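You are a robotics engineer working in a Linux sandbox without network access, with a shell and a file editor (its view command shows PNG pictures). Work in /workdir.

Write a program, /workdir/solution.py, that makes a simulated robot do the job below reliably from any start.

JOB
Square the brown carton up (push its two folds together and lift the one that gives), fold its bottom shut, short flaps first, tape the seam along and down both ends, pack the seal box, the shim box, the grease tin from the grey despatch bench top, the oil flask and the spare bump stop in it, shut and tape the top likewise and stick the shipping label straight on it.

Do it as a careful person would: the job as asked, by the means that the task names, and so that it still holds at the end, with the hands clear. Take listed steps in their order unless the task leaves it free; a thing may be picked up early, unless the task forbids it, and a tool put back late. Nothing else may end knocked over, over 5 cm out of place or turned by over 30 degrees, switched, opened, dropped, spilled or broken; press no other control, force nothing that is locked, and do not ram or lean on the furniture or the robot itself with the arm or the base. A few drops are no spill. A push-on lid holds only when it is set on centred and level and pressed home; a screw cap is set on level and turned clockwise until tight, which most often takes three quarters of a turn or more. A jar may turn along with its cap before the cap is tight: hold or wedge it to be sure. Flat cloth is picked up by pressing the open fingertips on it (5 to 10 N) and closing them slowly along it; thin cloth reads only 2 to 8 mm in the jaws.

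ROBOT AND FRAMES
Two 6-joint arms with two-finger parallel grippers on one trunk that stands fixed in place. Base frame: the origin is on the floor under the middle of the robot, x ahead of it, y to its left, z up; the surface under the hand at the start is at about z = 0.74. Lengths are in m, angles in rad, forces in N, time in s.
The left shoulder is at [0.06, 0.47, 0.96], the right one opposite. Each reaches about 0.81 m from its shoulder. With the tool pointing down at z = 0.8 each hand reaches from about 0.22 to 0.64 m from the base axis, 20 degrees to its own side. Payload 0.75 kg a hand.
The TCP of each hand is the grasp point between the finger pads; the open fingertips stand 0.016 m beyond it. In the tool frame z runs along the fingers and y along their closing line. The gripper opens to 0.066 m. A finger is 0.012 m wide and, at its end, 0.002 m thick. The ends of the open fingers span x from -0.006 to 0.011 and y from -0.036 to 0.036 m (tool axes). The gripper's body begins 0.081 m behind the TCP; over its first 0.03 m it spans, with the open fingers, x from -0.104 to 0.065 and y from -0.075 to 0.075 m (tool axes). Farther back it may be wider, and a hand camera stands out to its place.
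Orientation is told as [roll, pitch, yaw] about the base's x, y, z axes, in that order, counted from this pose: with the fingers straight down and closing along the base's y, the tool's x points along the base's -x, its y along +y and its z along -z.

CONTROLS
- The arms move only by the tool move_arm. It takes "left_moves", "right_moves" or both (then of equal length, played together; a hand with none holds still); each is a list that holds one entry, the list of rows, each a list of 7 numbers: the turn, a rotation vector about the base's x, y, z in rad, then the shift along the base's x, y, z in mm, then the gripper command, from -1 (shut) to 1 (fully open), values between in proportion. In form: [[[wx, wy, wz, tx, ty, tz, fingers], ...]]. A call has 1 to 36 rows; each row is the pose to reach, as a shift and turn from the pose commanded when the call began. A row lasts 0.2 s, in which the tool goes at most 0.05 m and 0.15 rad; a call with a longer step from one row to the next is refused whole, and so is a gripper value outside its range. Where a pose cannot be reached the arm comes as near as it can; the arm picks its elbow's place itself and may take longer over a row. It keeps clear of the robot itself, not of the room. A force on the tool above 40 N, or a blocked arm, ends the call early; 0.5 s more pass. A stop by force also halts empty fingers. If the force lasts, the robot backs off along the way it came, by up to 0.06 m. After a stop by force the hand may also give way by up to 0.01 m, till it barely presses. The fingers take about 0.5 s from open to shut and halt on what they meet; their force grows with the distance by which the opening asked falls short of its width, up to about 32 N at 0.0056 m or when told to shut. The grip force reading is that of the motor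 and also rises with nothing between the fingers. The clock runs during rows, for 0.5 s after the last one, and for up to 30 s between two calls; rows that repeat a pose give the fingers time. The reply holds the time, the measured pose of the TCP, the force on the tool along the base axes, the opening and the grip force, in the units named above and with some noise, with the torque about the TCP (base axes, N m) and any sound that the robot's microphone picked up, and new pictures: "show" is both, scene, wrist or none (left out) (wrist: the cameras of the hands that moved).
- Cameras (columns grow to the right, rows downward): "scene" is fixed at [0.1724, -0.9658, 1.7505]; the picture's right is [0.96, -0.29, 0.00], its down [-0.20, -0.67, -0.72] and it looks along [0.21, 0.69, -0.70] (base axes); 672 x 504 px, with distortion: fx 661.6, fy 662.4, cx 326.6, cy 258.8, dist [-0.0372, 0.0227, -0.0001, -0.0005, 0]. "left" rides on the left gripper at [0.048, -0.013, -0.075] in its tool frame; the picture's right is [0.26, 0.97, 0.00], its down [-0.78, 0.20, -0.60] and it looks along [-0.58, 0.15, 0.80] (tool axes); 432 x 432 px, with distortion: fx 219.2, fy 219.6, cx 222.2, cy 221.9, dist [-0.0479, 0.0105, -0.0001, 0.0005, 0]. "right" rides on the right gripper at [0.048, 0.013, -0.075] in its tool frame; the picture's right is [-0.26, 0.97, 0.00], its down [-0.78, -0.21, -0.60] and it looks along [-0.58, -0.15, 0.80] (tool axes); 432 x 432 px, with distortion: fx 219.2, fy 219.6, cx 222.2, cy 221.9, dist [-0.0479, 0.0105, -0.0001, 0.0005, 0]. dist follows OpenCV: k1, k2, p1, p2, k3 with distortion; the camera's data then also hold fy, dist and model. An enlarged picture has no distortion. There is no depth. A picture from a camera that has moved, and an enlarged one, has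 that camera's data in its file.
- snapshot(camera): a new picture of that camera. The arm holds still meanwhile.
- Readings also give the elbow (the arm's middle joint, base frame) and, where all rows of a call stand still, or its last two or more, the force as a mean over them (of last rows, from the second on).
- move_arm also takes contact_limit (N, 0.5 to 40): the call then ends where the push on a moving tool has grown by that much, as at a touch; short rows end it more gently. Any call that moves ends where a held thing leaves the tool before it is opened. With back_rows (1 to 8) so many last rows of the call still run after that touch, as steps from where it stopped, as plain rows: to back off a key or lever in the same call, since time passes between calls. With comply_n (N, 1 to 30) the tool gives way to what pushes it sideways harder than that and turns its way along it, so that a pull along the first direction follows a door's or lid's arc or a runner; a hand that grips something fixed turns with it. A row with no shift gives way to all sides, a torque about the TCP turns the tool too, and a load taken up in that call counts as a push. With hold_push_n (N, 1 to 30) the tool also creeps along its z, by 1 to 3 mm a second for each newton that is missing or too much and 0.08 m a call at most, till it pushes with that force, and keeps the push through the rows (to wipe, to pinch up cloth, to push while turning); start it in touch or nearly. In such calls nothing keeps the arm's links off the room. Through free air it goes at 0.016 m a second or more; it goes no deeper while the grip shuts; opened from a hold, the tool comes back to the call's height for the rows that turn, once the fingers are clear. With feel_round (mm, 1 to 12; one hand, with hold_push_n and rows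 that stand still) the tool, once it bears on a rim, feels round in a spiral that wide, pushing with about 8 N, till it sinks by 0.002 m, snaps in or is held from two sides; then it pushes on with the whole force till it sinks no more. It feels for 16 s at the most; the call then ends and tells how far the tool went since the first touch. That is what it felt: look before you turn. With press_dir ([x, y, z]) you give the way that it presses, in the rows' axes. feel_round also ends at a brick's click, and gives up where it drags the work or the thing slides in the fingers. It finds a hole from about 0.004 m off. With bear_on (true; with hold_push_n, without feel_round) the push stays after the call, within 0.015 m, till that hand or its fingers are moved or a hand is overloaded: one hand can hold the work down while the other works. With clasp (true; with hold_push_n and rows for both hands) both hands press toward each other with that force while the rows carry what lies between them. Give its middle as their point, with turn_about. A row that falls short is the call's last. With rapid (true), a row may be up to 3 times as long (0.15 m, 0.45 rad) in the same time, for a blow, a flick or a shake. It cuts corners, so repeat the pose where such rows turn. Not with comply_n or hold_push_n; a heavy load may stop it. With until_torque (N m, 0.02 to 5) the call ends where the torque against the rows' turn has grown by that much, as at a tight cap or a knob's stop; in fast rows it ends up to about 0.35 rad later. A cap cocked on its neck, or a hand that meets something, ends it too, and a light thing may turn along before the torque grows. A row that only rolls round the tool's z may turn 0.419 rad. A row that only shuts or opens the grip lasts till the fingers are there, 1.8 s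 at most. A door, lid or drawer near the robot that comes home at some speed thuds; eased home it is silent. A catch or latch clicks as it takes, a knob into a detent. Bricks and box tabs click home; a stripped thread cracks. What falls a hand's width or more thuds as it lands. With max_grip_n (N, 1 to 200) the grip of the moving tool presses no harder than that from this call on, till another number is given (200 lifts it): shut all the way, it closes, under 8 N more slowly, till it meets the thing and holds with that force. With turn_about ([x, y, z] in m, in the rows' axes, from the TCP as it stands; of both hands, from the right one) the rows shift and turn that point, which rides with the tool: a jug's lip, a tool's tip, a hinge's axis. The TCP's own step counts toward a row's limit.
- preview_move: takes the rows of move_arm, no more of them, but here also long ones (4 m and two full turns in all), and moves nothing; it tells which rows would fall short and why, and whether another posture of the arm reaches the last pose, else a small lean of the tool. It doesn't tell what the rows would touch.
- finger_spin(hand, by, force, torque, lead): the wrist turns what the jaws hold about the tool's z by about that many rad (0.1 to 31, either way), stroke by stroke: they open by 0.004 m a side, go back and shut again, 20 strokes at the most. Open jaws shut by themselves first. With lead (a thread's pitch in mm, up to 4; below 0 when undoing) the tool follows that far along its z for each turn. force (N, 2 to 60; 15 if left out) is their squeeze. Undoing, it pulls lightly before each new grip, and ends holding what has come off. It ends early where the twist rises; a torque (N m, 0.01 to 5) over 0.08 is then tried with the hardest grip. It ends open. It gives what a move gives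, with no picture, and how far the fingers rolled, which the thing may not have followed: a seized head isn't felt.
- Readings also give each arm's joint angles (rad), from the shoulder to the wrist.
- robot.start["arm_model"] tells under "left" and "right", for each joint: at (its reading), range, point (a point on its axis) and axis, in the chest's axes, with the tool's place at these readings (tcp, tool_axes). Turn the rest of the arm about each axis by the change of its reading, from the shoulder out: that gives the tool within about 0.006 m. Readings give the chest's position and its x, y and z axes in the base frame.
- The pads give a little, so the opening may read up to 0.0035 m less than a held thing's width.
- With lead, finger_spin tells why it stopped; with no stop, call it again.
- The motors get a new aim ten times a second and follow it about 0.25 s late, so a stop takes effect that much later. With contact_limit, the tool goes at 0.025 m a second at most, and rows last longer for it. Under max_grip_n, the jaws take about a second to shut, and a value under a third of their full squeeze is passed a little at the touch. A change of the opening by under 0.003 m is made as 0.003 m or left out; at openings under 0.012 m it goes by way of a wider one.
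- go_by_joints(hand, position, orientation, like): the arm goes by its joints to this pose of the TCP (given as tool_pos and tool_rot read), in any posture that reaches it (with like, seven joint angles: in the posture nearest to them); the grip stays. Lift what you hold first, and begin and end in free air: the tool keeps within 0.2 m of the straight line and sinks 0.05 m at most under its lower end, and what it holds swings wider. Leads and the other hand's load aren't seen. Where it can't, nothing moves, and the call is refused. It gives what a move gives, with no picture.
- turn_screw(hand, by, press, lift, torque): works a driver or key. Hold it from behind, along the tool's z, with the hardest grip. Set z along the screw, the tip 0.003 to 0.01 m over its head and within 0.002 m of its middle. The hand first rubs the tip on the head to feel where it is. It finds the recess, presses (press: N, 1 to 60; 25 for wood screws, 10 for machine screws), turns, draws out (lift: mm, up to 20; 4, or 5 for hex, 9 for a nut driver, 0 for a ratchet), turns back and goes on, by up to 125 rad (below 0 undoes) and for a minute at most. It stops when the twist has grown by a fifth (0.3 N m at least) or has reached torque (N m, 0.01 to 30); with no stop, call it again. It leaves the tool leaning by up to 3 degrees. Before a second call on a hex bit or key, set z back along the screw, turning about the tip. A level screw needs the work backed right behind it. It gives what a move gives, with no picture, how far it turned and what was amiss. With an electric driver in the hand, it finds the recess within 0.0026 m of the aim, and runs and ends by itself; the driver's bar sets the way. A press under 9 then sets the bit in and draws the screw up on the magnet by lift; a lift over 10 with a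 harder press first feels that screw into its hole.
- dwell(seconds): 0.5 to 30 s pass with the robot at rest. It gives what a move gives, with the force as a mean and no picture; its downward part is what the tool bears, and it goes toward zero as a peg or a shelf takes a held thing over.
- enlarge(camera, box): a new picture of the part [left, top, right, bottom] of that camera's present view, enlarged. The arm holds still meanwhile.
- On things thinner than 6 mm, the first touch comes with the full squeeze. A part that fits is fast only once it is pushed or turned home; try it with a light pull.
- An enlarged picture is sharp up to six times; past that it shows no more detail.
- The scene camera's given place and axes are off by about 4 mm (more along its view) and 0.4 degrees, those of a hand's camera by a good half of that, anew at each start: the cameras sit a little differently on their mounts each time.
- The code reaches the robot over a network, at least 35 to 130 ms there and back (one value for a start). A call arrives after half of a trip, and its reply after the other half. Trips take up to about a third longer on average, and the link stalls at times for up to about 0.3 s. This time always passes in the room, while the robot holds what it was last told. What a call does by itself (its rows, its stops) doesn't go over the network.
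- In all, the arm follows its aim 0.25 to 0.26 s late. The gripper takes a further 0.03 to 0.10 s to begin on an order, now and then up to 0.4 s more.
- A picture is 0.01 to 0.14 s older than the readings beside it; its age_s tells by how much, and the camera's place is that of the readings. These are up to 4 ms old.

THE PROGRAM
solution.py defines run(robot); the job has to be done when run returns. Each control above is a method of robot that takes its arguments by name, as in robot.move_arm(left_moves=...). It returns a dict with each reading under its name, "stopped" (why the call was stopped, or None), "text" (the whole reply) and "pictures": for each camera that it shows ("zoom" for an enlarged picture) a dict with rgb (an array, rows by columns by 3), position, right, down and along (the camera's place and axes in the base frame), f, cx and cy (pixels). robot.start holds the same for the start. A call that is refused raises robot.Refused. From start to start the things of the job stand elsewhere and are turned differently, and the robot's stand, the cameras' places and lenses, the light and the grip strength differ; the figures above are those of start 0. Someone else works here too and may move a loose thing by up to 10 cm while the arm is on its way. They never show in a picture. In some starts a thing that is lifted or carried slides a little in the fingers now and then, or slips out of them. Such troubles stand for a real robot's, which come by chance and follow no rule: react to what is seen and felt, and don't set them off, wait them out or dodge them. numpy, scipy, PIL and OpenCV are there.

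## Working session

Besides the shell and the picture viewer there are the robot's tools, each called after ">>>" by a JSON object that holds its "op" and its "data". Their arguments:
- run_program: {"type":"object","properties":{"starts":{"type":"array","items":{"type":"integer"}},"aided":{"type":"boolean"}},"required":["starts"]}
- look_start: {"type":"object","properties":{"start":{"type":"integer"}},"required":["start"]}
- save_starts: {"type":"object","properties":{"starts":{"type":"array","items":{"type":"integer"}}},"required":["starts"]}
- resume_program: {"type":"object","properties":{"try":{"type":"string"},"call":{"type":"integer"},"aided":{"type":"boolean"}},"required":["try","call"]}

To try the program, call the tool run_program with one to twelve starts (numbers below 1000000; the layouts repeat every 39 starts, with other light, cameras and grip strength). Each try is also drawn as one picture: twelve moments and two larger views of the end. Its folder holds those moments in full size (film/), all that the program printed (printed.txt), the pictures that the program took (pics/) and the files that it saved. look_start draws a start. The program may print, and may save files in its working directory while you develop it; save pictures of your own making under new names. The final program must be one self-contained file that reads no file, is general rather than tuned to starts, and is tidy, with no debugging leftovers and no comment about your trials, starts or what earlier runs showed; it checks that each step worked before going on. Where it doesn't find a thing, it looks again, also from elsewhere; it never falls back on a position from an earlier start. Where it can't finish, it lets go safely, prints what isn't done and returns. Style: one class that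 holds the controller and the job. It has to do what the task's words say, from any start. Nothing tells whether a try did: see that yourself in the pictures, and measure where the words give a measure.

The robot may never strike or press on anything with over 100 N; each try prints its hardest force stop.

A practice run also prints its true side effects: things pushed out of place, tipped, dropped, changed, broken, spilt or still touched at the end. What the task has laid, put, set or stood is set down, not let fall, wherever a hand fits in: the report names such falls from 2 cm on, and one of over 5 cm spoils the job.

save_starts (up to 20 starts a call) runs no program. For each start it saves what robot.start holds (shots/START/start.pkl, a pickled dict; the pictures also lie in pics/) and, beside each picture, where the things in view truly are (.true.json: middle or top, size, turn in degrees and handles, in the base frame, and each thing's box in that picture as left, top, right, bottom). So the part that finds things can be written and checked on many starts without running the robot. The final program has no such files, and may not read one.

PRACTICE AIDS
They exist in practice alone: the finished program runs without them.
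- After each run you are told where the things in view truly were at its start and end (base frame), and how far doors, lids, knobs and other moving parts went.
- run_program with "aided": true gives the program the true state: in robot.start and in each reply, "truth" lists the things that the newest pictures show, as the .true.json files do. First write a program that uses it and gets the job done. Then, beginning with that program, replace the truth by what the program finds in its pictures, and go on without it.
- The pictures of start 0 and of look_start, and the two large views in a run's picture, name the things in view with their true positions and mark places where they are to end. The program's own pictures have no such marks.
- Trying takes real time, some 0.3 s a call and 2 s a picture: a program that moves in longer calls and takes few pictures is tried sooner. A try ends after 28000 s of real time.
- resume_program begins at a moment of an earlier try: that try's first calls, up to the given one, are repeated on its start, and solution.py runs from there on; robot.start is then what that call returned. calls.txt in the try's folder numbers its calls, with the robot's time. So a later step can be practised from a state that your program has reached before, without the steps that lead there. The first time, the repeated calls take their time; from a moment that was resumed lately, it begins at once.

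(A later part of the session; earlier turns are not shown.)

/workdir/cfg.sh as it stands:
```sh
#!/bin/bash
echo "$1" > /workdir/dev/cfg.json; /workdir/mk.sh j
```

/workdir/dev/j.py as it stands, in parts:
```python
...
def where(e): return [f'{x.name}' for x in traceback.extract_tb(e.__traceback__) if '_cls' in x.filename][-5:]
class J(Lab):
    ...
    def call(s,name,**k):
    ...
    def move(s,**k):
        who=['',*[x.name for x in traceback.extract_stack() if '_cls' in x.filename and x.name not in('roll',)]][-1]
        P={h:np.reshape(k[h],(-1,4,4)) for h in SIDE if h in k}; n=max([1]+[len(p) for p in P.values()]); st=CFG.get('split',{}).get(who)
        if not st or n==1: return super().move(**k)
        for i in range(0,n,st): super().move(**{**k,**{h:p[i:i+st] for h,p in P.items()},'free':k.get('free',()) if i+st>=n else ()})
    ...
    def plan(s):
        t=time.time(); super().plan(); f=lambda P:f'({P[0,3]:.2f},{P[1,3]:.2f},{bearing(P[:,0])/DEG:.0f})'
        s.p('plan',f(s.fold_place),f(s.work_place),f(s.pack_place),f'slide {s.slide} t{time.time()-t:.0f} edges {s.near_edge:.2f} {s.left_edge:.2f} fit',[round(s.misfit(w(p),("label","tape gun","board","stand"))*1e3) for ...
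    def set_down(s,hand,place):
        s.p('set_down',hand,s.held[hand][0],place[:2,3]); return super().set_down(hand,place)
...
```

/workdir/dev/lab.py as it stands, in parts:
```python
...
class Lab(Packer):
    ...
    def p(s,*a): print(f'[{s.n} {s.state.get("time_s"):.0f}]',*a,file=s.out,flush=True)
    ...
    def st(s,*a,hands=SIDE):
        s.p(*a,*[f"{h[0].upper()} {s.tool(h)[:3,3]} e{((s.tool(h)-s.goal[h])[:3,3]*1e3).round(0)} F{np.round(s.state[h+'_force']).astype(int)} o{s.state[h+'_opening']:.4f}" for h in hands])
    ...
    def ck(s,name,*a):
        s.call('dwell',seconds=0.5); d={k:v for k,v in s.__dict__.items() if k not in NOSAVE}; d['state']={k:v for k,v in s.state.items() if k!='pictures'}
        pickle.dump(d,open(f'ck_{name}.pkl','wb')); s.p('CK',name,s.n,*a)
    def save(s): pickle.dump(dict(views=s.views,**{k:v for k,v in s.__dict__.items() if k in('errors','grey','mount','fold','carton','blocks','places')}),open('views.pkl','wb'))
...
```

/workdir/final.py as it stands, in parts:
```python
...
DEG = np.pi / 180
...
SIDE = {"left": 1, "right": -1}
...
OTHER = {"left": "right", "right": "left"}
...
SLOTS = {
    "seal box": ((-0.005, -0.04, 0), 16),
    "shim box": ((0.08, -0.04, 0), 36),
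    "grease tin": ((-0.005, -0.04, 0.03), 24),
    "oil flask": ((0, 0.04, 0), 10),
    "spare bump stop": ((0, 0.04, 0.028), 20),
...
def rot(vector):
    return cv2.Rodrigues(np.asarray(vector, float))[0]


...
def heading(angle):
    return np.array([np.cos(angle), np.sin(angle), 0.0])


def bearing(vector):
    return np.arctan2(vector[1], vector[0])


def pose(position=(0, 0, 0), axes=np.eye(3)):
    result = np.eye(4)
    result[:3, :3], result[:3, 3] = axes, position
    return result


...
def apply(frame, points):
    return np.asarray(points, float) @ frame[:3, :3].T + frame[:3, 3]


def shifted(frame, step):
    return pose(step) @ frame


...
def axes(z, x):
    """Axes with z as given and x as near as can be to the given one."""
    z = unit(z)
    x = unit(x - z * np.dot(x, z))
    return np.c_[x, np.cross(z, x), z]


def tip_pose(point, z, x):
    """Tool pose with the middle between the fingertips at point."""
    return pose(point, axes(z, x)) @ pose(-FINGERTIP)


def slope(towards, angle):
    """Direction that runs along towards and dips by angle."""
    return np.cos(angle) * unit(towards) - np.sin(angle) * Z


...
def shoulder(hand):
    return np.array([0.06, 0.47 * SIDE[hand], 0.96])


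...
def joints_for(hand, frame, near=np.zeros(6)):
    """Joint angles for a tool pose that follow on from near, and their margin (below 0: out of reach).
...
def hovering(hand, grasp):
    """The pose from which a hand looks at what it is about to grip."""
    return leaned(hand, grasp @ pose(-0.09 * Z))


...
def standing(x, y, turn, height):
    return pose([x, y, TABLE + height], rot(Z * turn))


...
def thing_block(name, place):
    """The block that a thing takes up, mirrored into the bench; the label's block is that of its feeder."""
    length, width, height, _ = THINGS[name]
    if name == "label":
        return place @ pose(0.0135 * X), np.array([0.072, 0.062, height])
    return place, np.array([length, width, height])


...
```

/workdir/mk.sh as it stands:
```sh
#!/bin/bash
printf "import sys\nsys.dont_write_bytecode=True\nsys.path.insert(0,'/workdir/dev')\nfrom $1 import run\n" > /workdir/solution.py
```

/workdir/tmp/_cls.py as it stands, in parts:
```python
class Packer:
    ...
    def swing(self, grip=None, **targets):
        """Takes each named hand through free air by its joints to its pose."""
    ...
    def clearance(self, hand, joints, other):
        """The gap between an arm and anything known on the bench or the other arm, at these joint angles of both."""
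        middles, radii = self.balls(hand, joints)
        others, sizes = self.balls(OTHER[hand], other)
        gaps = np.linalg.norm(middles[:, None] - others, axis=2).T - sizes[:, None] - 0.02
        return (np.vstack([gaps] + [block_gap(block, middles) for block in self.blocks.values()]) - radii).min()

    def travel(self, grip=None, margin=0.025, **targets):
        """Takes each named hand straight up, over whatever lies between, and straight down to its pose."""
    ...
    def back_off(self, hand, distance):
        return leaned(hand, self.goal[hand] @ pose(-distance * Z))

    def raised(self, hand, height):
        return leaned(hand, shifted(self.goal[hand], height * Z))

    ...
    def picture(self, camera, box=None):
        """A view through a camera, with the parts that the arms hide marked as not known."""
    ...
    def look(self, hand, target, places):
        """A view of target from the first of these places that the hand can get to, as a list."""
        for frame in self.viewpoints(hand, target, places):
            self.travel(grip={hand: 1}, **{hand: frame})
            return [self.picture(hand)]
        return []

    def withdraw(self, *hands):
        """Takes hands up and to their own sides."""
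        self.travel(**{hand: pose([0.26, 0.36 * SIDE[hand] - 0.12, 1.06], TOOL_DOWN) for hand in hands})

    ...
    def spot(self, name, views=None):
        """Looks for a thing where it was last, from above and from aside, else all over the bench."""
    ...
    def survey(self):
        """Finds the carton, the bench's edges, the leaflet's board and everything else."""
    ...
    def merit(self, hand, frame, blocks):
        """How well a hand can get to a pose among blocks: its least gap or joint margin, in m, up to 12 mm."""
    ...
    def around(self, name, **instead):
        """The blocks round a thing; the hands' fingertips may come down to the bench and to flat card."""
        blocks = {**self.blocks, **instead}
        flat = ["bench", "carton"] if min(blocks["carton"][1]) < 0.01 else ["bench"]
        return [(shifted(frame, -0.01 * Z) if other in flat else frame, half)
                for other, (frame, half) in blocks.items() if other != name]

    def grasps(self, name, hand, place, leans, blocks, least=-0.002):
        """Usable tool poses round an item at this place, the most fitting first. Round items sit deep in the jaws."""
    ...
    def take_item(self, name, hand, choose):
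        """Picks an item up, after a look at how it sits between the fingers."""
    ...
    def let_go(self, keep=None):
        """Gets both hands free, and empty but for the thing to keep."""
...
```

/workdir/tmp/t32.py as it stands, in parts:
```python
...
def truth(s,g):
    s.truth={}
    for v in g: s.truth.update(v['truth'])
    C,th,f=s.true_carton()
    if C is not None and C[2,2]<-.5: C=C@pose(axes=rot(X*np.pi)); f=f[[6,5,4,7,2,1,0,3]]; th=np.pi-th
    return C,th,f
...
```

View /workdir/tmp/m1.png

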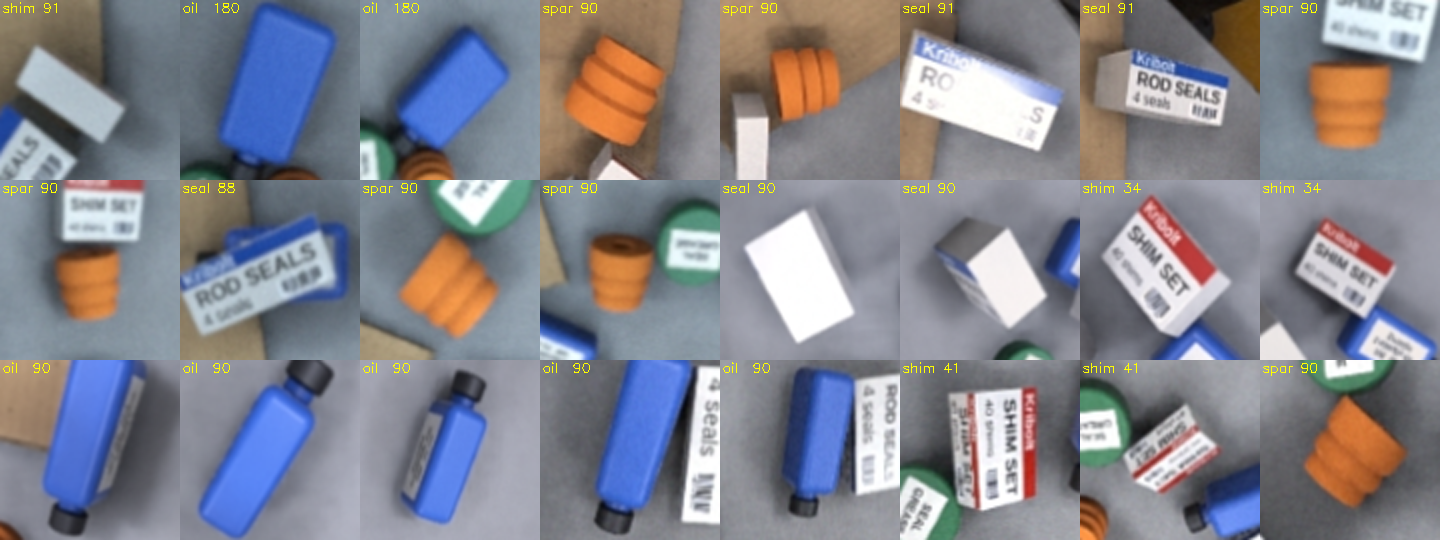

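```bash
cd /workdir; cp -r src tmp/src_146; grep -n "def tip_pose" -A8 src/a_geom.py; grep -n "def slope" -A5 src/a_geom.py;  grep -n "def axes" -A7 src/a_geom.py; grep -n "def leaned" -A32 src/a_geom.py; grep -n "def hovering" -A6 src/a_geom.py;  grep -n "def easiest" -A8 src/a_geom.py; grep -n "def room" -A10 src/a_geom.py; grep -n "def block_gap" -A8 src/a_geom.py; grep -n "^FINGERTIP\|^JOINT_\|^FIXTURES" src/a_geom.py; grep -n "def band" -A3 src/b_vision.py
```

```text
187:def tip_pose(point, z, x):
188-    """Tool pose with the middle between the fingertips at point."""
189-    return pose(point, axes(z, x)) @ pose(-FINGERTIP)
190-
191-
192-def slope(towards, angle):
193-    """Direction that runs along towards and dips by angle."""
194-    return np.cos(angle) * unit(towards) - np.sin(angle) * Z
195-
192:def slope(towards, angle):
193-    """Direction that runs along towards and dips by angle."""
194-    return np.cos(angle) * unit(towards) - np.sin(angle) * Z
195-
196-
197-# ---------------------------------------------------------------- arms
180:def axes(z, x):
181-    """Axes with z as given and x as near as can be to the given one."""
182-    z = unit(z)
183-    x = unit(x - z * np.dot(x, z))
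184-    return np.c_[x, np.cross(z, x), z]
185-
186-
187-def tip_pose(point, z, x):
255:def leaned(hand, frame):
256-    """The pose, leaned about its TCP as far as the arm's length asks, or to keep the wrist bent."""
257-    for _ in range(45):
258-        joints, home = joints_for(hand, frame)[0], shoulder(hand) - frame[:3, 3]
259-        if np.linalg.norm(apply(frame, -0.2 * Z) - shoulder(hand)) > 0.585 or joints[1] > 1.17:
260-            axis = np.cross(home, frame[:3, 2])
261-        elif joints[4] < 0.3:
262-            axis = np.cross(home, Z)
263-        else:
264-            break
265-        frame = nudged(frame, np.r_[0, 0, 0, 2 * DEG * unit(axis)])
266-    return frame
267-
268-
269-def hovering(hand, grasp):
270-    """The pose from which a hand looks at what it is about to grip."""
271-    return leaned(hand, grasp @ pose(-0.09 * Z))
272-
273-
274-def room(hand, frames):
275-    """The arm's least margin on a way through these poses."""
276-    joints, least = joints_for(hand, frames[0])
277-    for start, end in zip(frames, frames[1:]):
278-        for share in (0.25, 0.5, 0.75, 1):
279-            joints, margin = joints_for(hand, blend(start, end, share), joints)
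280-            least = min(least, margin)
281-    return least
282-
283-
284-def easiest(hand, way, choices):
285-    """The first of the choices for which the arm has room on way(choice), else the one with the most room."""
286-    return max(choices, key=lambda choice: min(room(hand, way(choice)), 0.25))
287-
269:def hovering(hand, grasp):
270-    """The pose from which a hand looks at what it is about to grip."""
271-    return leaned(hand, grasp @ pose(-0.09 * Z))
272-
273-
274-def room(hand, frames):
275-    """The arm's least margin on a way through these poses."""
284:def easiest(hand, way, choices):
285-    """The first of the choices for which the arm has room on way(choice), else the one with the most room."""
286-    return max(choices, key=lambda choice: min(room(hand, way(choice)), 0.25))
287-
288-
289-def arm_balls(hand, joints, opening=0.066, load=()):
290-    """Middles and radii of balls that cover the fingers, what they hold, the hand and the forearm."""
291-    tool, elbow, wrist = chain(hand, joints)
292-    balls = [*load, [0.052, 0, -0.08, 0.022], [-0.095, 0, -0.113, 0.028], [-0.055, 0, -0.113, 0.028],
274:def room(hand, frames):
275-    """The arm's least margin on a way through these poses."""
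276-    joints, least = joints_for(hand, frames[0])
277-    for start, end in zip(frames, frames[1:]):
278-        for share in (0.25, 0.5, 0.75, 1):
279-            joints, margin = joints_for(hand, blend(start, end, share), joints)
280-            least = min(least, margin)
281-    return least
282-
283-
284-def easiest(hand, way, choices):
301:def block_gap(block, points):
302-    """Distances of points from a block (its frame and half sizes), below 0 inside it."""
303-    beyond = np.abs(apply(inverse(block[0]), points)) - block[1]
304-    return np.linalg.norm(np.maximum(beyond, 0), axis=-1) + np.minimum(beyond.max(axis=-1), 0)
305-
306-
307-def board(foot, half_width):
308-    """The block behind the face of the leaflet's board, which leans back from its foot."""
309-    return foot @ pose(axes=rot(Y * 36 * DEG)) @ pose([0.15, 0, 0.165]), [0.15, half_width, 0.165]
16:FIXTURES = ("label", "tape gun", "board", "stand")
19:JOINT_LOW = np.array([-3.05, -1.815, 0.035, -3.05, 0.2, -3.05])
20:JOINT_HIGH = np.array([3.05, 1.22, 3.106, 3.05, 2.199, 3.05])
23:FINGERTIP = np.array([0.0025, 0.0, 0.016])
40:def band(value, low, high, soft):
41-    return np.clip(np.minimum(value - low, high - value) / soft + 0.5, 0, 1)
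42-
43-
```

```bash
cd /workdir; cat > dev/k5.py <<'E'
from j import *
def around_views(s,name,c):
    hand=min(SIDE,key=lambda h:np.linalg.norm(c-shoulder(h))-.03*SIDE[h]); way=bearing(shoulder(hand)-c); s.tag=name
    for aside,near,height in ((0,.04,.25),(1.2,.13,.3),(-1.2,.13,.3)):
        s.look(hand,c,[c+(near+out)*heading(way+aside)+height*Z for out in (0,.04,.08,.13,.18,-.09)])
    s.tag=''; s.picture('scene')
def drop(s,name,rng):
    s.spot(name); P=s.places[name]
    for hand in SIDE:
        G=s.grasps(name,hand,P,[0,10,25,40],s.around(name))
        if G: break
    else: s.p('skip',name); return
    s.withdraw(OTHER[hand]); s.take_item(name,hand,lambda p:G[0])
    for _ in range(200):
        at=P[:3,3]+[0,0,rng.uniform(.1,.15)]; at[:2]+=(np.array([.42,.15])-at[:2])*.3
        z=slope(heading(bearing(at-shoulder(hand))+rng.uniform(-.8,.8)),rng.uniform(-20,40)*DEG)
        T=pose(at,axes(z,rot(z*rng.uniform(-3,3))@-Z)); q,m=joints_for(hand,T)
        up=(T@s.held[hand][1])[2,2]
        if m>.1 and s.clearance(hand,q,s.aim[OTHER[hand]])>.02 and up<(-.3 if _<150 and rng.random()<.9 and name=='grease tin' else .4): break
    else: s.set_down(hand,P); return
    s.travel(**{hand:T}); s.move(grip={hand:1},rest=4); s.move(**{hand:s.back_off(hand,.05)}); s.move(**{hand:s.raised(hand,.1)}); return hand
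def flip(s,place,side):
    tail=apply(place,[-.138,-.0165*side,.027]); home=s.places['tape gun']; end=apply(home,[-.138,-.0165,.027]); ahead=home[:3,0]
    T=max((tip_pose(tail,slope(place[:3,0],dip*DEG),sg*place[:3,0]) for dip in (90,70,110,50,130) for sg in (1,-1)),key=lambda T:s.merit('right',T,s.around('tape gun')))
    sg=np.sign(T[:3,0]@place[:3,0]); s.p('merit',s.merit('right',T,s.around('tape gun')),sg)
    s.travel(grip={'right':.5},right=hovering('right',T)); s.move(speed=.05,right=T); s.move(grip={'right':-1},rest=6,options={'max_grip_n':20}); s.st('grip')
    over=end+.1*ahead+.3*Z
    s.move(speed=.1,free=['right'],right=[shifted(T,.12*Z),tip_pose(over,-Z,sg*place[:3,0])]); s.st('up'); s.picture('scene'); s.p(s.truth['red tape gun'])
    s.swing(right=tip_pose(over,-Z,-sg*ahead)); s.call('dwell',seconds=1); s.picture('scene'); s.p(s.truth['red tape gun'])
    s.move(speed=.06,right=[tip_pose(p,-Z,-sg*ahead) for p in (over-.035*Z,end+.24*Z,end)]); s.st('down')
    s.move(grip={'right':.5},rest=3); s.move(free=['right'],right=s.raised('right',.12)); s.picture('scene'); s.p(s.truth['red tape gun'])
def run(robot):
    s=J(robot); rng=np.random.default_rng(int(robot.start['left_tool_pos'][0]*1e4))
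    try:
        s.survey(); s.plan(); s.ck('survey'); s.views=[]
        try:
            s.spot('tape gun'); flip(s,s.places['tape gun'],1); around_views(s,'tape gun',s.places['tape gun'][:3,3]); s.withdraw('right'); s.ck('gun')
        except Trouble as e: s.p('TROUBLE',e,where(e)); s.held={}; s.let_go()
        for name in SLOTS:
            try:
                hand=drop(s,name,rng)
                if not hand: continue
                del s.held[hand]; s.withdraw(hand); s.picture('scene'); t=s.truth[name]; c=np.array(t['centre'])
                s.p(name,'to',t['centre'],'tilt',t['tilt'],'h',round(t['foot_top_z'][1]-t['foot_top_z'][0],3))
                if c[2]<.7: continue
                s.places[name]=standing(*c[:2],t['yaw']*DEG,0); s.blocks[name]=thing_block(name,s.places[name]); around_views(s,name,c)
            except Trouble as e: s.p('TROUBLE',name,e,where(e)); s.held={}; s.let_go()
        s.withdraw(*SIDE); s.ck('dropped')
    except Exception: s.p(traceback.format_exc()[-1500:])
    s.save()
E
./cfg.sh '{}'; ./mk.sh k5
```

```text
(no output)
```

>>> {"op": "run_program", "data": {"starts": [1,2,6], "aided": true}}

```text
start 1: the program ran to its end; ended at 343 s after 214 calls; force stops 1, the hardest at 47 N; side effects: w gun is still touched; w kit seals was dropped, not set down; w kit shims was dropped, not set down; w kit grease was dropped, not set down; w kit stop was dropped, not set down; seal box was let fall 6 cm into its place; picture: runs/156_start1/film.png
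truly, at the start (base frame, m): brown carton middle [0.47, -0.115, 0.742], turned -90.0 degrees; seal box middle [0.458, 0.29, 0.756], turned 163.0 degrees; brown carton inside top [0.425, -0.115, 0.828], turned -90.0 degrees; shim box middle [0.424, 0.106, 0.751], turned -175.0 degrees; grease tin middle [0.337, 0.213, 0.753], turned -52.0 degrees; oil flask middle [0.44, 0.193, 0.755], turned -93.0 degrees; spare bump stop middle [0.54, 0.072, 0.76], turned 147.0 degrees; shipping label middle [0.625, 0.145, 0.815], turned -90.0 degrees; brown carton left bottom flap middle [0.38, -0.08, 0.749], turned to 0.0 degrees (shut 90.0, open 0.0); brown carton front bottom flap middle [0.376, -0.115, 0.742], turned to 0.0 degrees (shut 90.0, open 0.0); label feeder middle [0.651, 0.145, 0.777], turned -90.0 degrees; brown carton back bottom flap middle [0.376, -0.285, 0.752], turned to 0.0 degrees (shut 90.0, open 0.0); brown carton left wall middle [0.47, -0.08, 0.749], turned to 2.0 degrees (shut 90.0, open 0.0); brown carton right bottom flap middle [0.38, -0.32, 0.745], turned to -0.0 degrees (shut 90.0, open 0.0); brown carton back wall middle [0.47, -0.285, 0.752], turned to 178.0 degrees (shut 90.0, open 0.0); brown carton left top flap middle [0.56, -0.08, 0.749], turned to 0.0 degrees (shut 90.0, open 0.0)
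truly, at the end (base frame, m): brown carton middle [0.495, -0.093, 0.742], turned -102.0 degrees; seal box middle [0.505, 0.185, 0.777], turned 74.0 degrees; brown carton inside top [0.452, -0.084, 0.828], turned -102.0 degrees; shim box middle [0.419, 0.049, 0.757], turned 66.0 degrees; grease tin middle [0.309, 0.134, 0.753], turned 14.0 degrees; oil flask middle [0.446, 0.193, 0.755], turned -87.0 degrees; spare bump stop middle [0.521, 0.096, 0.762], turned -127.0 degrees; shipping label middle [0.625, 0.145, 0.815], turned -90.0 degrees; red tape gun middle [0.259, -0.467, 0.905], turned -77.0 degrees; brown carton right bottom flap middle [0.365, -0.275, 0.745], turned to -0.0 degrees (shut 90.0, open 0.0); brown carton back bottom flap middle [0.368, -0.24, 0.752], turned to 0.0 degrees (shut 90.0, open 0.0); brown carton right wall middle [0.453, -0.294, 0.745], turned to 2.0 degrees (shut 90.0, open 0.0); brown carton back wall middle [0.46, -0.259, 0.752], turned to 178.0 degrees (shut 90.0, open 0.0); brown carton left bottom flap middle [0.414, -0.04, 0.748], turned to 0.3 degrees (shut 90.0, open 0.0)
truly, parts that move: brown carton left bottom flap turns from 90 (shut) to 0 (open) degrees: 0 at the start, 0 to 0.4 on the way, 0.3 at the end; brown carton front bottom flap turns from 90 (shut) to 0 (open) degrees: 0 at the start, 0 to 0 on the way, 0 at the end; brown carton back bottom flap turns from 90 (shut) to 0 (open) degrees: 0 at the start, 0 to 0 on the way, 0 at the end; brown carton left wall turns from 90 (shut) to 0 (open) degrees: 2 at the start, 2 to 2 on the way, 2 at the end; brown carton right bottom flap turns from 90 (shut) to 0 (open) degrees: -0 at the start, -0 to -0 on the way, -0 at the end; brown carton back wall turns from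 90 (shut) to 0 (open) degrees: 178 at the start, 178 to 178 on the way, 178 at the end; brown carton left top flap turns from 90 (shut) to 0 (open) degrees: 0 at the start, 0 to 0 on the way, 0 at the end; brown carton right wall turns from 90 (shut) to 0 (open) degrees: 2 at the start, 2 to 2 on the way, 2 at the end

start 2: the program ran to its end; ended at 362 s after 237 calls; force stops 1, the hardest at 49 N; side effects: w gun is still touched; w kit seals was dropped, not set down; w kit shims was dropped, not set down; w kit grease was dropped, not set down; w kit oil was dropped, not set down; w kit stop was dropped, not set down; picture: runs/156_start2/film.png
truly, at the start (base frame, m): brown carton middle [0.467, -0.152, 0.742], turned -82.0 degrees; seal box middle [0.264, -0.027, 0.756], turned -80.0 degrees; brown carton inside top [0.423, -0.158, 0.828], turned -82.0 degrees; shim box middle [0.372, 0.038, 0.751], turned -115.0 degrees; grease tin middle [0.492, 0.081, 0.753], turned 123.0 degrees; oil flask middle [0.451, 0.197, 0.755], turned 121.0 degrees; spare bump stop middle [0.304, 0.198, 0.76], turned -138.0 degrees; shipping label middle [0.616, 0.122, 0.815], turned -86.0 degrees; brown carton back wall middle [0.49, -0.321, 0.752], turned to 178.0 degrees (shut 90.0, open 0.0); brown carton back bottom flap middle [0.397, -0.333, 0.752], turned to 0.0 degrees (shut 90.0, open 0.0); brown carton back top flap middle [0.583, -0.308, 0.752], turned to 0.0 degrees (shut 90.0, open 0.0); brown carton front bottom flap middle [0.374, -0.165, 0.742], turned to 0.0 degrees (shut 90.0, open 0.0); brown carton left wall middle [0.462, -0.117, 0.749], turned to 2.0 degrees (shut 90.0, open 0.0); brown carton left bottom flap middle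 [0.373, -0.13, 0.749], turned to 0.0 degrees (shut 90.0, open 0.0); brown carton front top flap middle [0.56, -0.139, 0.742], turned to 0.0 degrees (shut 90.0, open 0.0); brown carton left top flap middle [0.551, -0.105, 0.749], turned to 0.0 degrees (shut 90.0, open 0.0)
truly, at the end (base frame, m): seal box middle [0.362, -0.009, 0.765], turned 155.0 degrees; brown carton inside top [0.423, -0.158, 0.828], turned -82.0 degrees; shim box middle [0.42, 0.034, 0.751], turned 22.0 degrees; grease tin middle [0.562, 0.087, 0.766], turned 28.0 degrees; oil flask middle [0.518, 0.16, 0.755], turned 156.0 degrees; spare bump stop middle [0.346, 0.241, 0.76], turned 169.0 degrees; shipping label middle [0.616, 0.122, 0.815], turned -86.0 degrees; red tape gun middle [0.258, -0.495, 0.904], turned 147.0 degrees; brown carton back bottom flap middle [0.397, -0.333, 0.752], turned to 0.0 degrees (shut 90.0, open 0.0); brown carton back wall middle [0.49, -0.321, 0.752], turned to 178.0 degrees (shut 90.0, open 0.0)
truly, parts that move: brown carton back wall turns from 90 (shut) to 0 (open) degrees: 178 at the start, 178 to 178 on the way, 178 at the end; brown carton back bottom flap turns from 90 (shut) to 0 (open) degrees: 0 at the start, 0 to 0 on the way, 0 at the end; brown carton back top flap turns from 90 (shut) to 0 (open) degrees: 0 at the start, 0 to 0 on the way, 0 at the end; brown carton front bottom flap turns from 90 (shut) to 0 (open) degrees: 0 at the start, 0 to 0 on the way, 0 at the end; brown carton left wall turns from 90 (shut) to 0 (open) degrees: 2 at the start, 2 to 2 on the way, 2 at the end; brown carton left bottom flap turns from 90 (shut) to 0 (open) degrees: 0 at the start, 0 to 0 on the way, 0 at the end; brown carton front top flap turns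 from 90 (shut) to 0 (open) degrees: 0 at the start, 0 to 0 on the way, 0 at the end; brown carton left top flap turns from 90 (shut) to 0 (open) degrees: 0 at the start, 0 to 0 on the way, 0 at the end

start 6: the program ran to its end; ended at 394 s after 250 calls; force stops 1, the hardest at 48 N; side effects: w gun is still touched; w kit seals was dropped, not set down; w kit shims was dropped, not set down; w kit grease was dropped, not set down; w kit oil was dropped, not set down; w kit stop was dropped, not set down; picture: runs/156_start6/film.png
truly, at the start (base frame, m): brown carton middle [0.425, -0.242, 0.742], turned -76.0 degrees; seal box middle [0.232, 0.149, 0.756], turned 106.0 degrees; brown carton inside top [0.382, -0.253, 0.828], turned -76.0 degrees; shim box middle [0.359, -0.01, 0.751], turned 169.0 degrees; grease tin middle [0.272, -0.02, 0.753], turned 3.0 degrees; oil flask middle [0.417, 0.252, 0.755], turned 31.0 degrees; spare bump stop middle [0.377, 0.139, 0.76], turned 143.0 degrees; shipping label middle [0.592, 0.048, 0.815], turned -69.0 degrees; brown carton front bottom flap middle [0.334, -0.265, 0.742], turned to 0.0 degrees (shut 90.0, open 0.0); brown carton left bottom flap middle [0.329, -0.23, 0.749], turned to 0.0 degrees (shut 90.0, open 0.0); brown carton back bottom flap middle [0.376, -0.429, 0.752], turned to 0.0 degrees (shut 90.0, open 0.0); brown carton left wall middle [0.417, -0.208, 0.749], turned to 2.0 degrees (shut 90.0, open 0.0); brown carton back wall middle [0.467, -0.406, 0.752], turned to 178.0 degrees (shut 90.0, open 0.0); brown carton front top flap middle [0.516, -0.219, 0.742], turned to 0.0 degrees (shut 90.0, open 0.0); brown carton left top flap middle [0.504, -0.186, 0.749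], turned to 0.0 degrees (shut 90.0, open 0.0); brown carton back top flap middle [0.558, -0.384, 0.752], turned to 0.0 degrees (shut 90.0, open 0.0)
truly, at the end (base frame, m): 
truly, parts that move: brown carton front bottom flap turns from 90 (shut) to 0 (open) degrees: 0 at the start, 0 to 0 on the way, 0 at the end; brown carton left bottom flap turns from 90 (shut) to 0 (open) degrees: 0 at the start, 0 to 0 on the way, 0 at the end; brown carton back bottom flap turns from 90 (shut) to 0 (open) degrees: 0 at the start, 0 to 0 on the way, 0 at the end; brown carton left wall turns from 90 (shut) to 0 (open) degrees: 2 at the start, 2 to 2 on the way, 2 at the end; brown carton back wall turns from 90 (shut) to 0 (open) degrees: 178 at the start, 178 to 178 on the way, 178 at the end; brown carton front top flap turns from 90 (shut) to 0 (open) degrees: 0 at the start, 0 to 0 on the way, 0 at the end; brown carton left top flap turns from 90 (shut) to 0 (open) degrees: 0 at the start, 0 to 0 on the way, 0 at the end; brown carton back top flap turns from 90 (shut) to 0 (open) degrees: 0 at the start, 0 to 0 on the way, 0 at the end
```

```bash
cd /workdir; cp final.py solution.py; grep -hv "find\|share" runs/156_*/log.txt | sed "s/'name': 'red tape gun', //; s/'size': \[0.307, 0.125, 0.058\], //" | cut -c1-190
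```

```text
[62 96] plan (0.39,0.04,-90) (0.38,-0.08,-38) (0.39,-0.03,-75) slide 0 t1 edges 0.28 0.40 fit [0, 0, 1]
[63 104] CK survey 63
[66 108] merit 0.012 -1.0
[69 116] grip L [0.253 0.232 1.056] e[-1.  2. -0.] F[ 3 -3  1] o0.0661 R [ 0.362 -0.575  0.779] e[ 0.  3. -4.] F[ 3 -1  3] o0.0220
[70 120] up L [0.253 0.232 1.056] e[-1.  2. -0.] F[ 2 -4  1] o0.0661 R [ 0.462 -0.564  1.078] e[ 1.  5. -5.] F[-11   3 -10] o0.0217
[71 120] {'centre': [0.478, -0.543, 0.932], 'yaw': 4.0, 'tilt': 82, 'foot_top_z': [0.776, 1.088], 'handles': [[0.467, -0.561, 1.024]]}
[74 127] {'centre': [0.443, -0.584, 0.935], 'yaw': -176.0, 'tilt': 79, 'foot_top_z': [0.778, 1.091], 'handles': [[0.459, -0.566, 1.027]]}
[75 132] TROUBLE a move was stopped (stopped in row 23 (right hand): the force on the tool passed its limit at 47 N (the readings are from after the stop); the commanded pose is now the meas
[102 179] seal box to [0.502, 0.178, 0.777] tilt 90 h 0.075
[137 234] shim box to [0.421, 0.048, 0.757] tilt 168 h 0.035
[169 279] grease tin to [0.309, 0.134, 0.753] tilt 0 h 0.026
[182 292] skip oil flask
[208 336] spare bump stop to [0.521, 0.096, 0.762] tilt 90 h 0.046
[214 343] CK dropped 214
[62 93] plan (0.36,0.04,-90) (0.37,-0.10,-30) (0.36,-0.03,-83) slide 0 t1 edges 0.23 0.35 fit [0, 0, 0]
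[63 101] CK survey 63
[66 105] merit 0.012 1.0
[69 116] grip L [0.263 0.242 1.056] e[-2.  2. -0.] F[ 2 -3  0] o0.0661 R [ 0.361 -0.687  0.781] e[-1. -0. -2.] F[-2  1  4] o0.0217
[70 120] up L [0.262 0.242 1.057] e[-2.  2. -0.] F[ 2 -3  0] o0.0661 R [ 0.458 -0.662  1.079] e[-0.  0. -4.] F[-13   7 -12] o0.0217
[71 120] {'centre': [0.483, -0.64, 0.935], 'yaw': 16.0, 'tilt': 77, 'foot_top_z': [0.778, 1.091], 'handles': [[0.468, -0.663, 1.026]]}
[74 127] {'centre': [0.449, -0.684, 0.936], 'yaw': -170.0, 'tilt': 80, 'foot_top_z': [0.779, 1.093], 'handles': [[0.461, -0.664, 1.028]]}
[75 132] TROUBLE a move was stopped (stopped in row 22 (right hand): the force on the tool passed its limit at 49 N (the readings are from after the stop); the commanded pose is now the meas
[101 173] seal box to [0.362, -0.009, 0.765] tilt 90 h 0.05
[133 216] shim box to [0.42, 0.034, 0.751] tilt 0 h 0.022
[166 258] grease tin to [0.562, 0.087, 0.766] tilt 88 h 0.058
[192 299] oil flask to [0.518, 0.16, 0.755] tilt 0 h 0.03
[221 339] text heard: thud
[225 350] spare bump stop to [0.346, 0.241, 0.76] tilt 180 h 0.04
[237 362] CK dropped 237
[64 100] plan (0.36,0.02,-90) (0.37,-0.10,-38) (0.35,-0.03,-83) slide 0.08 t0 edges 0.22 0.34 fit [0, 0, 0]
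[65 108] CK survey 65
[68 111] merit 0.012 1.0
[71 122] grip L [0.265 0.248 1.062] e[-1.  2.  0.] F[ 2 -2  0] o0.0659 R [ 0.291 -0.649  0.782] e[ 1. -1. -1.] F[ 3 -2  3] o0.0219
[72 126] up L [0.265 0.248 1.063] e[-2.  2.  0.] F[ 2 -1  1] o0.0659 R [ 0.39 -0.65  1.08] e[-1. -1. -3.] F[-10   5 -10] o0.0219
[73 126] {'centre': [0.413, -0.627, 0.937], 'yaw': -5.0, 'tilt': 81, 'foot_top_z': [0.78, 1.094], 'handles': [[0.399, -0.644, 1.029]]}
[76 133] {'centre': [0.384, -0.657, 0.941], 'yaw': 178.0, 'tilt': 79, 'foot_top_z': [0.785, 1.098], 'handles': [[0.401, -0.641, 1.033]]}
[77 138] TROUBLE a move was stopped (stopped in row 23 (right hand): the force on the tool passed its limit at 48 N (the readings are from after the stop); the commanded pose is now the meas
[104 183] seal box to [0.288, 0.165, 0.777] tilt 90 h 0.075
[134 226] text heard: thud
[139 240] shim box to [0.438, 0.04, 0.751] tilt 0 h 0.022
[168 276] text heard: thud
[172 284] grease tin to [0.333, 0.083, 0.753] tilt 180 h 0.026
[205 331] oil flask to [0.463, 0.115, 0.755] tilt 0 h 0.03
[238 382] spare bump stop to [0.401, 0.139, 0.857] tilt 70 h 0.067
[250 394] CK dropped 250
```

```bash
cd /workdir && wc -l src/*.py && cat src/h_job.py
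```

```text
   409 src/a_geom.py
   255 src/a_poses.py
   255 src/b_vision.py
   202 src/c_motion.py
   210 src/d_look.py
   266 src/e_bench.py
   306 src/f_carton.py
   184 src/g_tape.py
   184 src/h_job.py
     4 src/z_run.py
  2275 total

    # ------------------------------------------------------------ packing and labelling

    def pack(self, name):
        """Sets an item down at its place in the carton."""

        def choose(place):
            for grasp in self.packing_grasps(name, place):
                return grasp
            raise Trouble(f"the {name} cannot be gripped for packing")

        if self.packed(name):
            print(f"The {name} slipped out of the fingers into the carton.")
            return
        self.spot(name)
        for _ in range(3):
            if not self.packing_grasps(name, self.places[name]):
                self.park(name)
        self.take_item(name, "left", choose)
        way = into_slot(self.carton, name, self.held["left"][1])
        over = leaned("left", way[0])
        self.travel(left=over)
        for end in (2, 4, 6):
            self.move(speed=0.06, left=way[max(end - 2, 1):end])
            if self.offset("left")[2] > 0.013:
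                self.move(speed=0.08, free=["left"], left=way[end - 2:0:-1] + [over])
                self.locate(["left"], 0.02, 0.1)
                raise Trouble("the hand came down on a flap")
        self.move(speed=0.025, left=way[6:])
        if not self.holds("left"):
            raise Trouble(f"the {name} slipped out")
        self.release("left")
        self.move(speed=0.08, free=["left"], left=[shifted(way[-1], 0.12 * Z), over])
        self.locate(["left"], 0.02, 0.05)
        if not self.packed(name):
            raise Trouble(f"the {name} is not in the carton")
        del self.blocks[name]

    def packed(self, name):
        return (np.abs(apply(inverse(self.carton), self.places[name][:3, 3])[:2]) < [LENGTH / 2, WIDTH / 2]).all()

    def take_label(self):
        """Peels the label off its feeder, with the hand swung so that the arm reaches both feeder and carton."""
        label = self.spot("label")
        places = [slid(self.carton, [x, y, turn])
                  for y in np.arange(0, -0.1, -0.03) for x, turn in ((0, 0), (0, 0.2), (-0.02, -0.2))]
        choices = product(places, sorted(range(-45, 41, 5), key=abs))
        place, self.label_swing = self.best_place(choices, lambda choice: labelling(label, choice[1], choice[0]))
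        self.shift(partial(labelling, label, self.label_swing), place)
        self.withdraw("right")
        label = self.spot("label")
        way = peeling(label, self.label_swing)
        self.travel(grip={"left": -0.3}, left=way[0])
        self.settle("left")
        self.move(speed=0.05, free=["left"], left=way[1])
        self.settle("left")
        self.move(grip={"left": -1}, rest=5, options={"max_grip_n": 200})
        self.move(speed=0.04, left=way[2:])
        self.move(free=["left"], left=self.raised("left", 0.12))
        if self.find_near("label", [self.picture("scene")], label, 0.01, 10) is not None:
            raise Trouble("the label did not come off its feeder")
        self.held["left"] = "label", inverse(way[1]) @ label

    def dab(self, x, y):
        """Presses the right fingertips on a spot of the label."""
        self.move(speed=0.06, free=["right"], right=[self.raised("right", 0.025), dabbing(self.carton, x, y, 0.012)])
        self.move(speed=0.025, right=dabbing(self.carton, x, y, -0.008))

    def lay_label(self):
        """Lays the label along the carton's top, and lets it go once the right hand has pressed its far end on."""
        way = laying(self.carton, self.label_swing)
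        self.travel(left=way[0])
        self.settle("left")
        self.move(speed=0.04, left=way[1:5])
        del self.held["left"]
        self.travel(grip={"right": -1}, right=dabbing(self.carton, 0.04, 0, 0.03))
        self.dab(0.035, 0)
        self.move(grip={"left": -0.7}, rest=3)
        self.move(speed=0.03, left=way[5])
        self.move(free=["left"], left=way[6])

    def label_turn(self):
        """By how many degrees the label on the carton's top is askew, or None if it is not there."""
        middle, views = apply(self.carton, [0, LABEL_Y, ON_END]), self.views_of(self.carton[:3, 3], SIDE)
        maps, grid = self.above(views, ["light"], middle[2], middle[:2] - 0.11, middle[:2] + 0.11, 0.0015)
        angles = bearing(self.carton[:, 0]) + np.arange(-44, 45, 2) * DEG
        score, frame = match(maps, grid, THINGS["label"][3][:2], angles)
        if score < 0.25 or np.linalg.norm(frame[:3, 3] - middle) > 0.04:
            return None
        return (bearing(frame[:, 0]) - bearing(self.carton[:, 0])) / DEG

    def label(self):
        """Sticks the label on the carton's top and presses it down all over."""
        if "left" not in self.held and self.label_turn() is None:
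            self.take_label()
        if "left" in self.held:
            self.lay_label()
        self.travel(grip={"right": -1}, right=dabbing(self.carton, 0.04, 0, 0.03))
        for x, y in product((0.04, 0.012, -0.016, -0.044), (0, 0.024, -0.024)):
            self.dab(x, y)
        self.move(free=["right"], right=self.raised("right", 0.08))
        self.locate(corner=0.02, flaps=0.01)
        turn = self.label_turn()
        if turn is None:
            raise Trouble("the label is not on the carton")
        if abs(turn) > 8:
            print(f"The label is {abs(turn):.0f} degrees askew.")

    # ------------------------------------------------------------ the job

    def let_go(self, keep=None):
        """Gets both hands free, and empty but for the thing to keep."""
        for hand in SIDE:
            if hand in self.held and not self.holds(hand):
                self.release(hand, 0.066)
            if hand not in self.held and self.grip[hand] < -0.9:
                self.move(grip={hand: -0.5}, rest=3)
        for hand in SIDE:
            start = self.goal[hand] if hand in self.held else self.back_off(hand, 0.015)
            with suppress(Trouble):
                self.move(speed=0.06, free=[hand], **{hand: [start, leaned(hand, shifted(start, 0.06 * Z))]})
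        for hand, (name, _) in list(self.held.items()):
            if name == "tape gun":
                self.return_gun()
            elif name != keep:
                self.set_down(hand, self.places[name])

    def recover(self):
        """Lets go after a step went wrong, and looks how the carton now stands."""
        self.let_go(keep="label")
        if "carton" in self.blocks:
            self.locate(corner=0.2, flaps=0.3)
        self.upset = False

    def attempt(self, step, *arguments, tries=4):
        """Does a step, and begins it anew if it goes wrong."""
        for count in range(1, tries + 1):
            try:
                if self.upset:
                    self.recover()
                return step(*arguments)
            except Trouble as trouble:
                self.note_trouble(trouble)
                if count == tries:
                    raise

    def note_trouble(self, trouble):
        print(f"At {self.state['time_s']:.0f} s: {trouble}.")
        self.upset = True

    def prepare(self):
        self.survey()
        self.plan()

    def steps(self):
        return [("find the things", self.prepare),
                ("make room on the bench", self.clear_bench),
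                ("square the carton up", self.square),
                ("stand it up", self.stand_up),
                ("fold the bottom's short flaps", self.fold_short_flaps),
                ("shut and tape the bottom", self.seal),
                ("put the tape gun back", self.tidy_gun),
                ("turn the carton over", self.turn_over),
                *[(f"pack the {name}", self.pack, name) for name in SLOTS],
                ("fold the top's short flaps", self.fold_short_flaps),
                ("shut and tape the top", self.seal),
                ("stick the label on", self.label),
                ("put the tape gun back", self.tidy_gun)]

    def work(self):
        """Does the steps in turn, tells what could not be done and takes the hands away."""
        left_to_do = self.steps()
        try:
            while left_to_do:
                self.attempt(*left_to_do[0][1:])
                del left_to_do[0]
            print("The carton is packed, taped and labelled.")
        except Exception as failure:
            print(f"Giving up ({failure!r}). Not done:", "; ".join(step[0] for step in left_to_do))
            with suppress(Trouble):
                self.let_go()
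        for hand in [*SIDE, *SIDE]:
            with suppress(Trouble):
                self.withdraw(hand)
```

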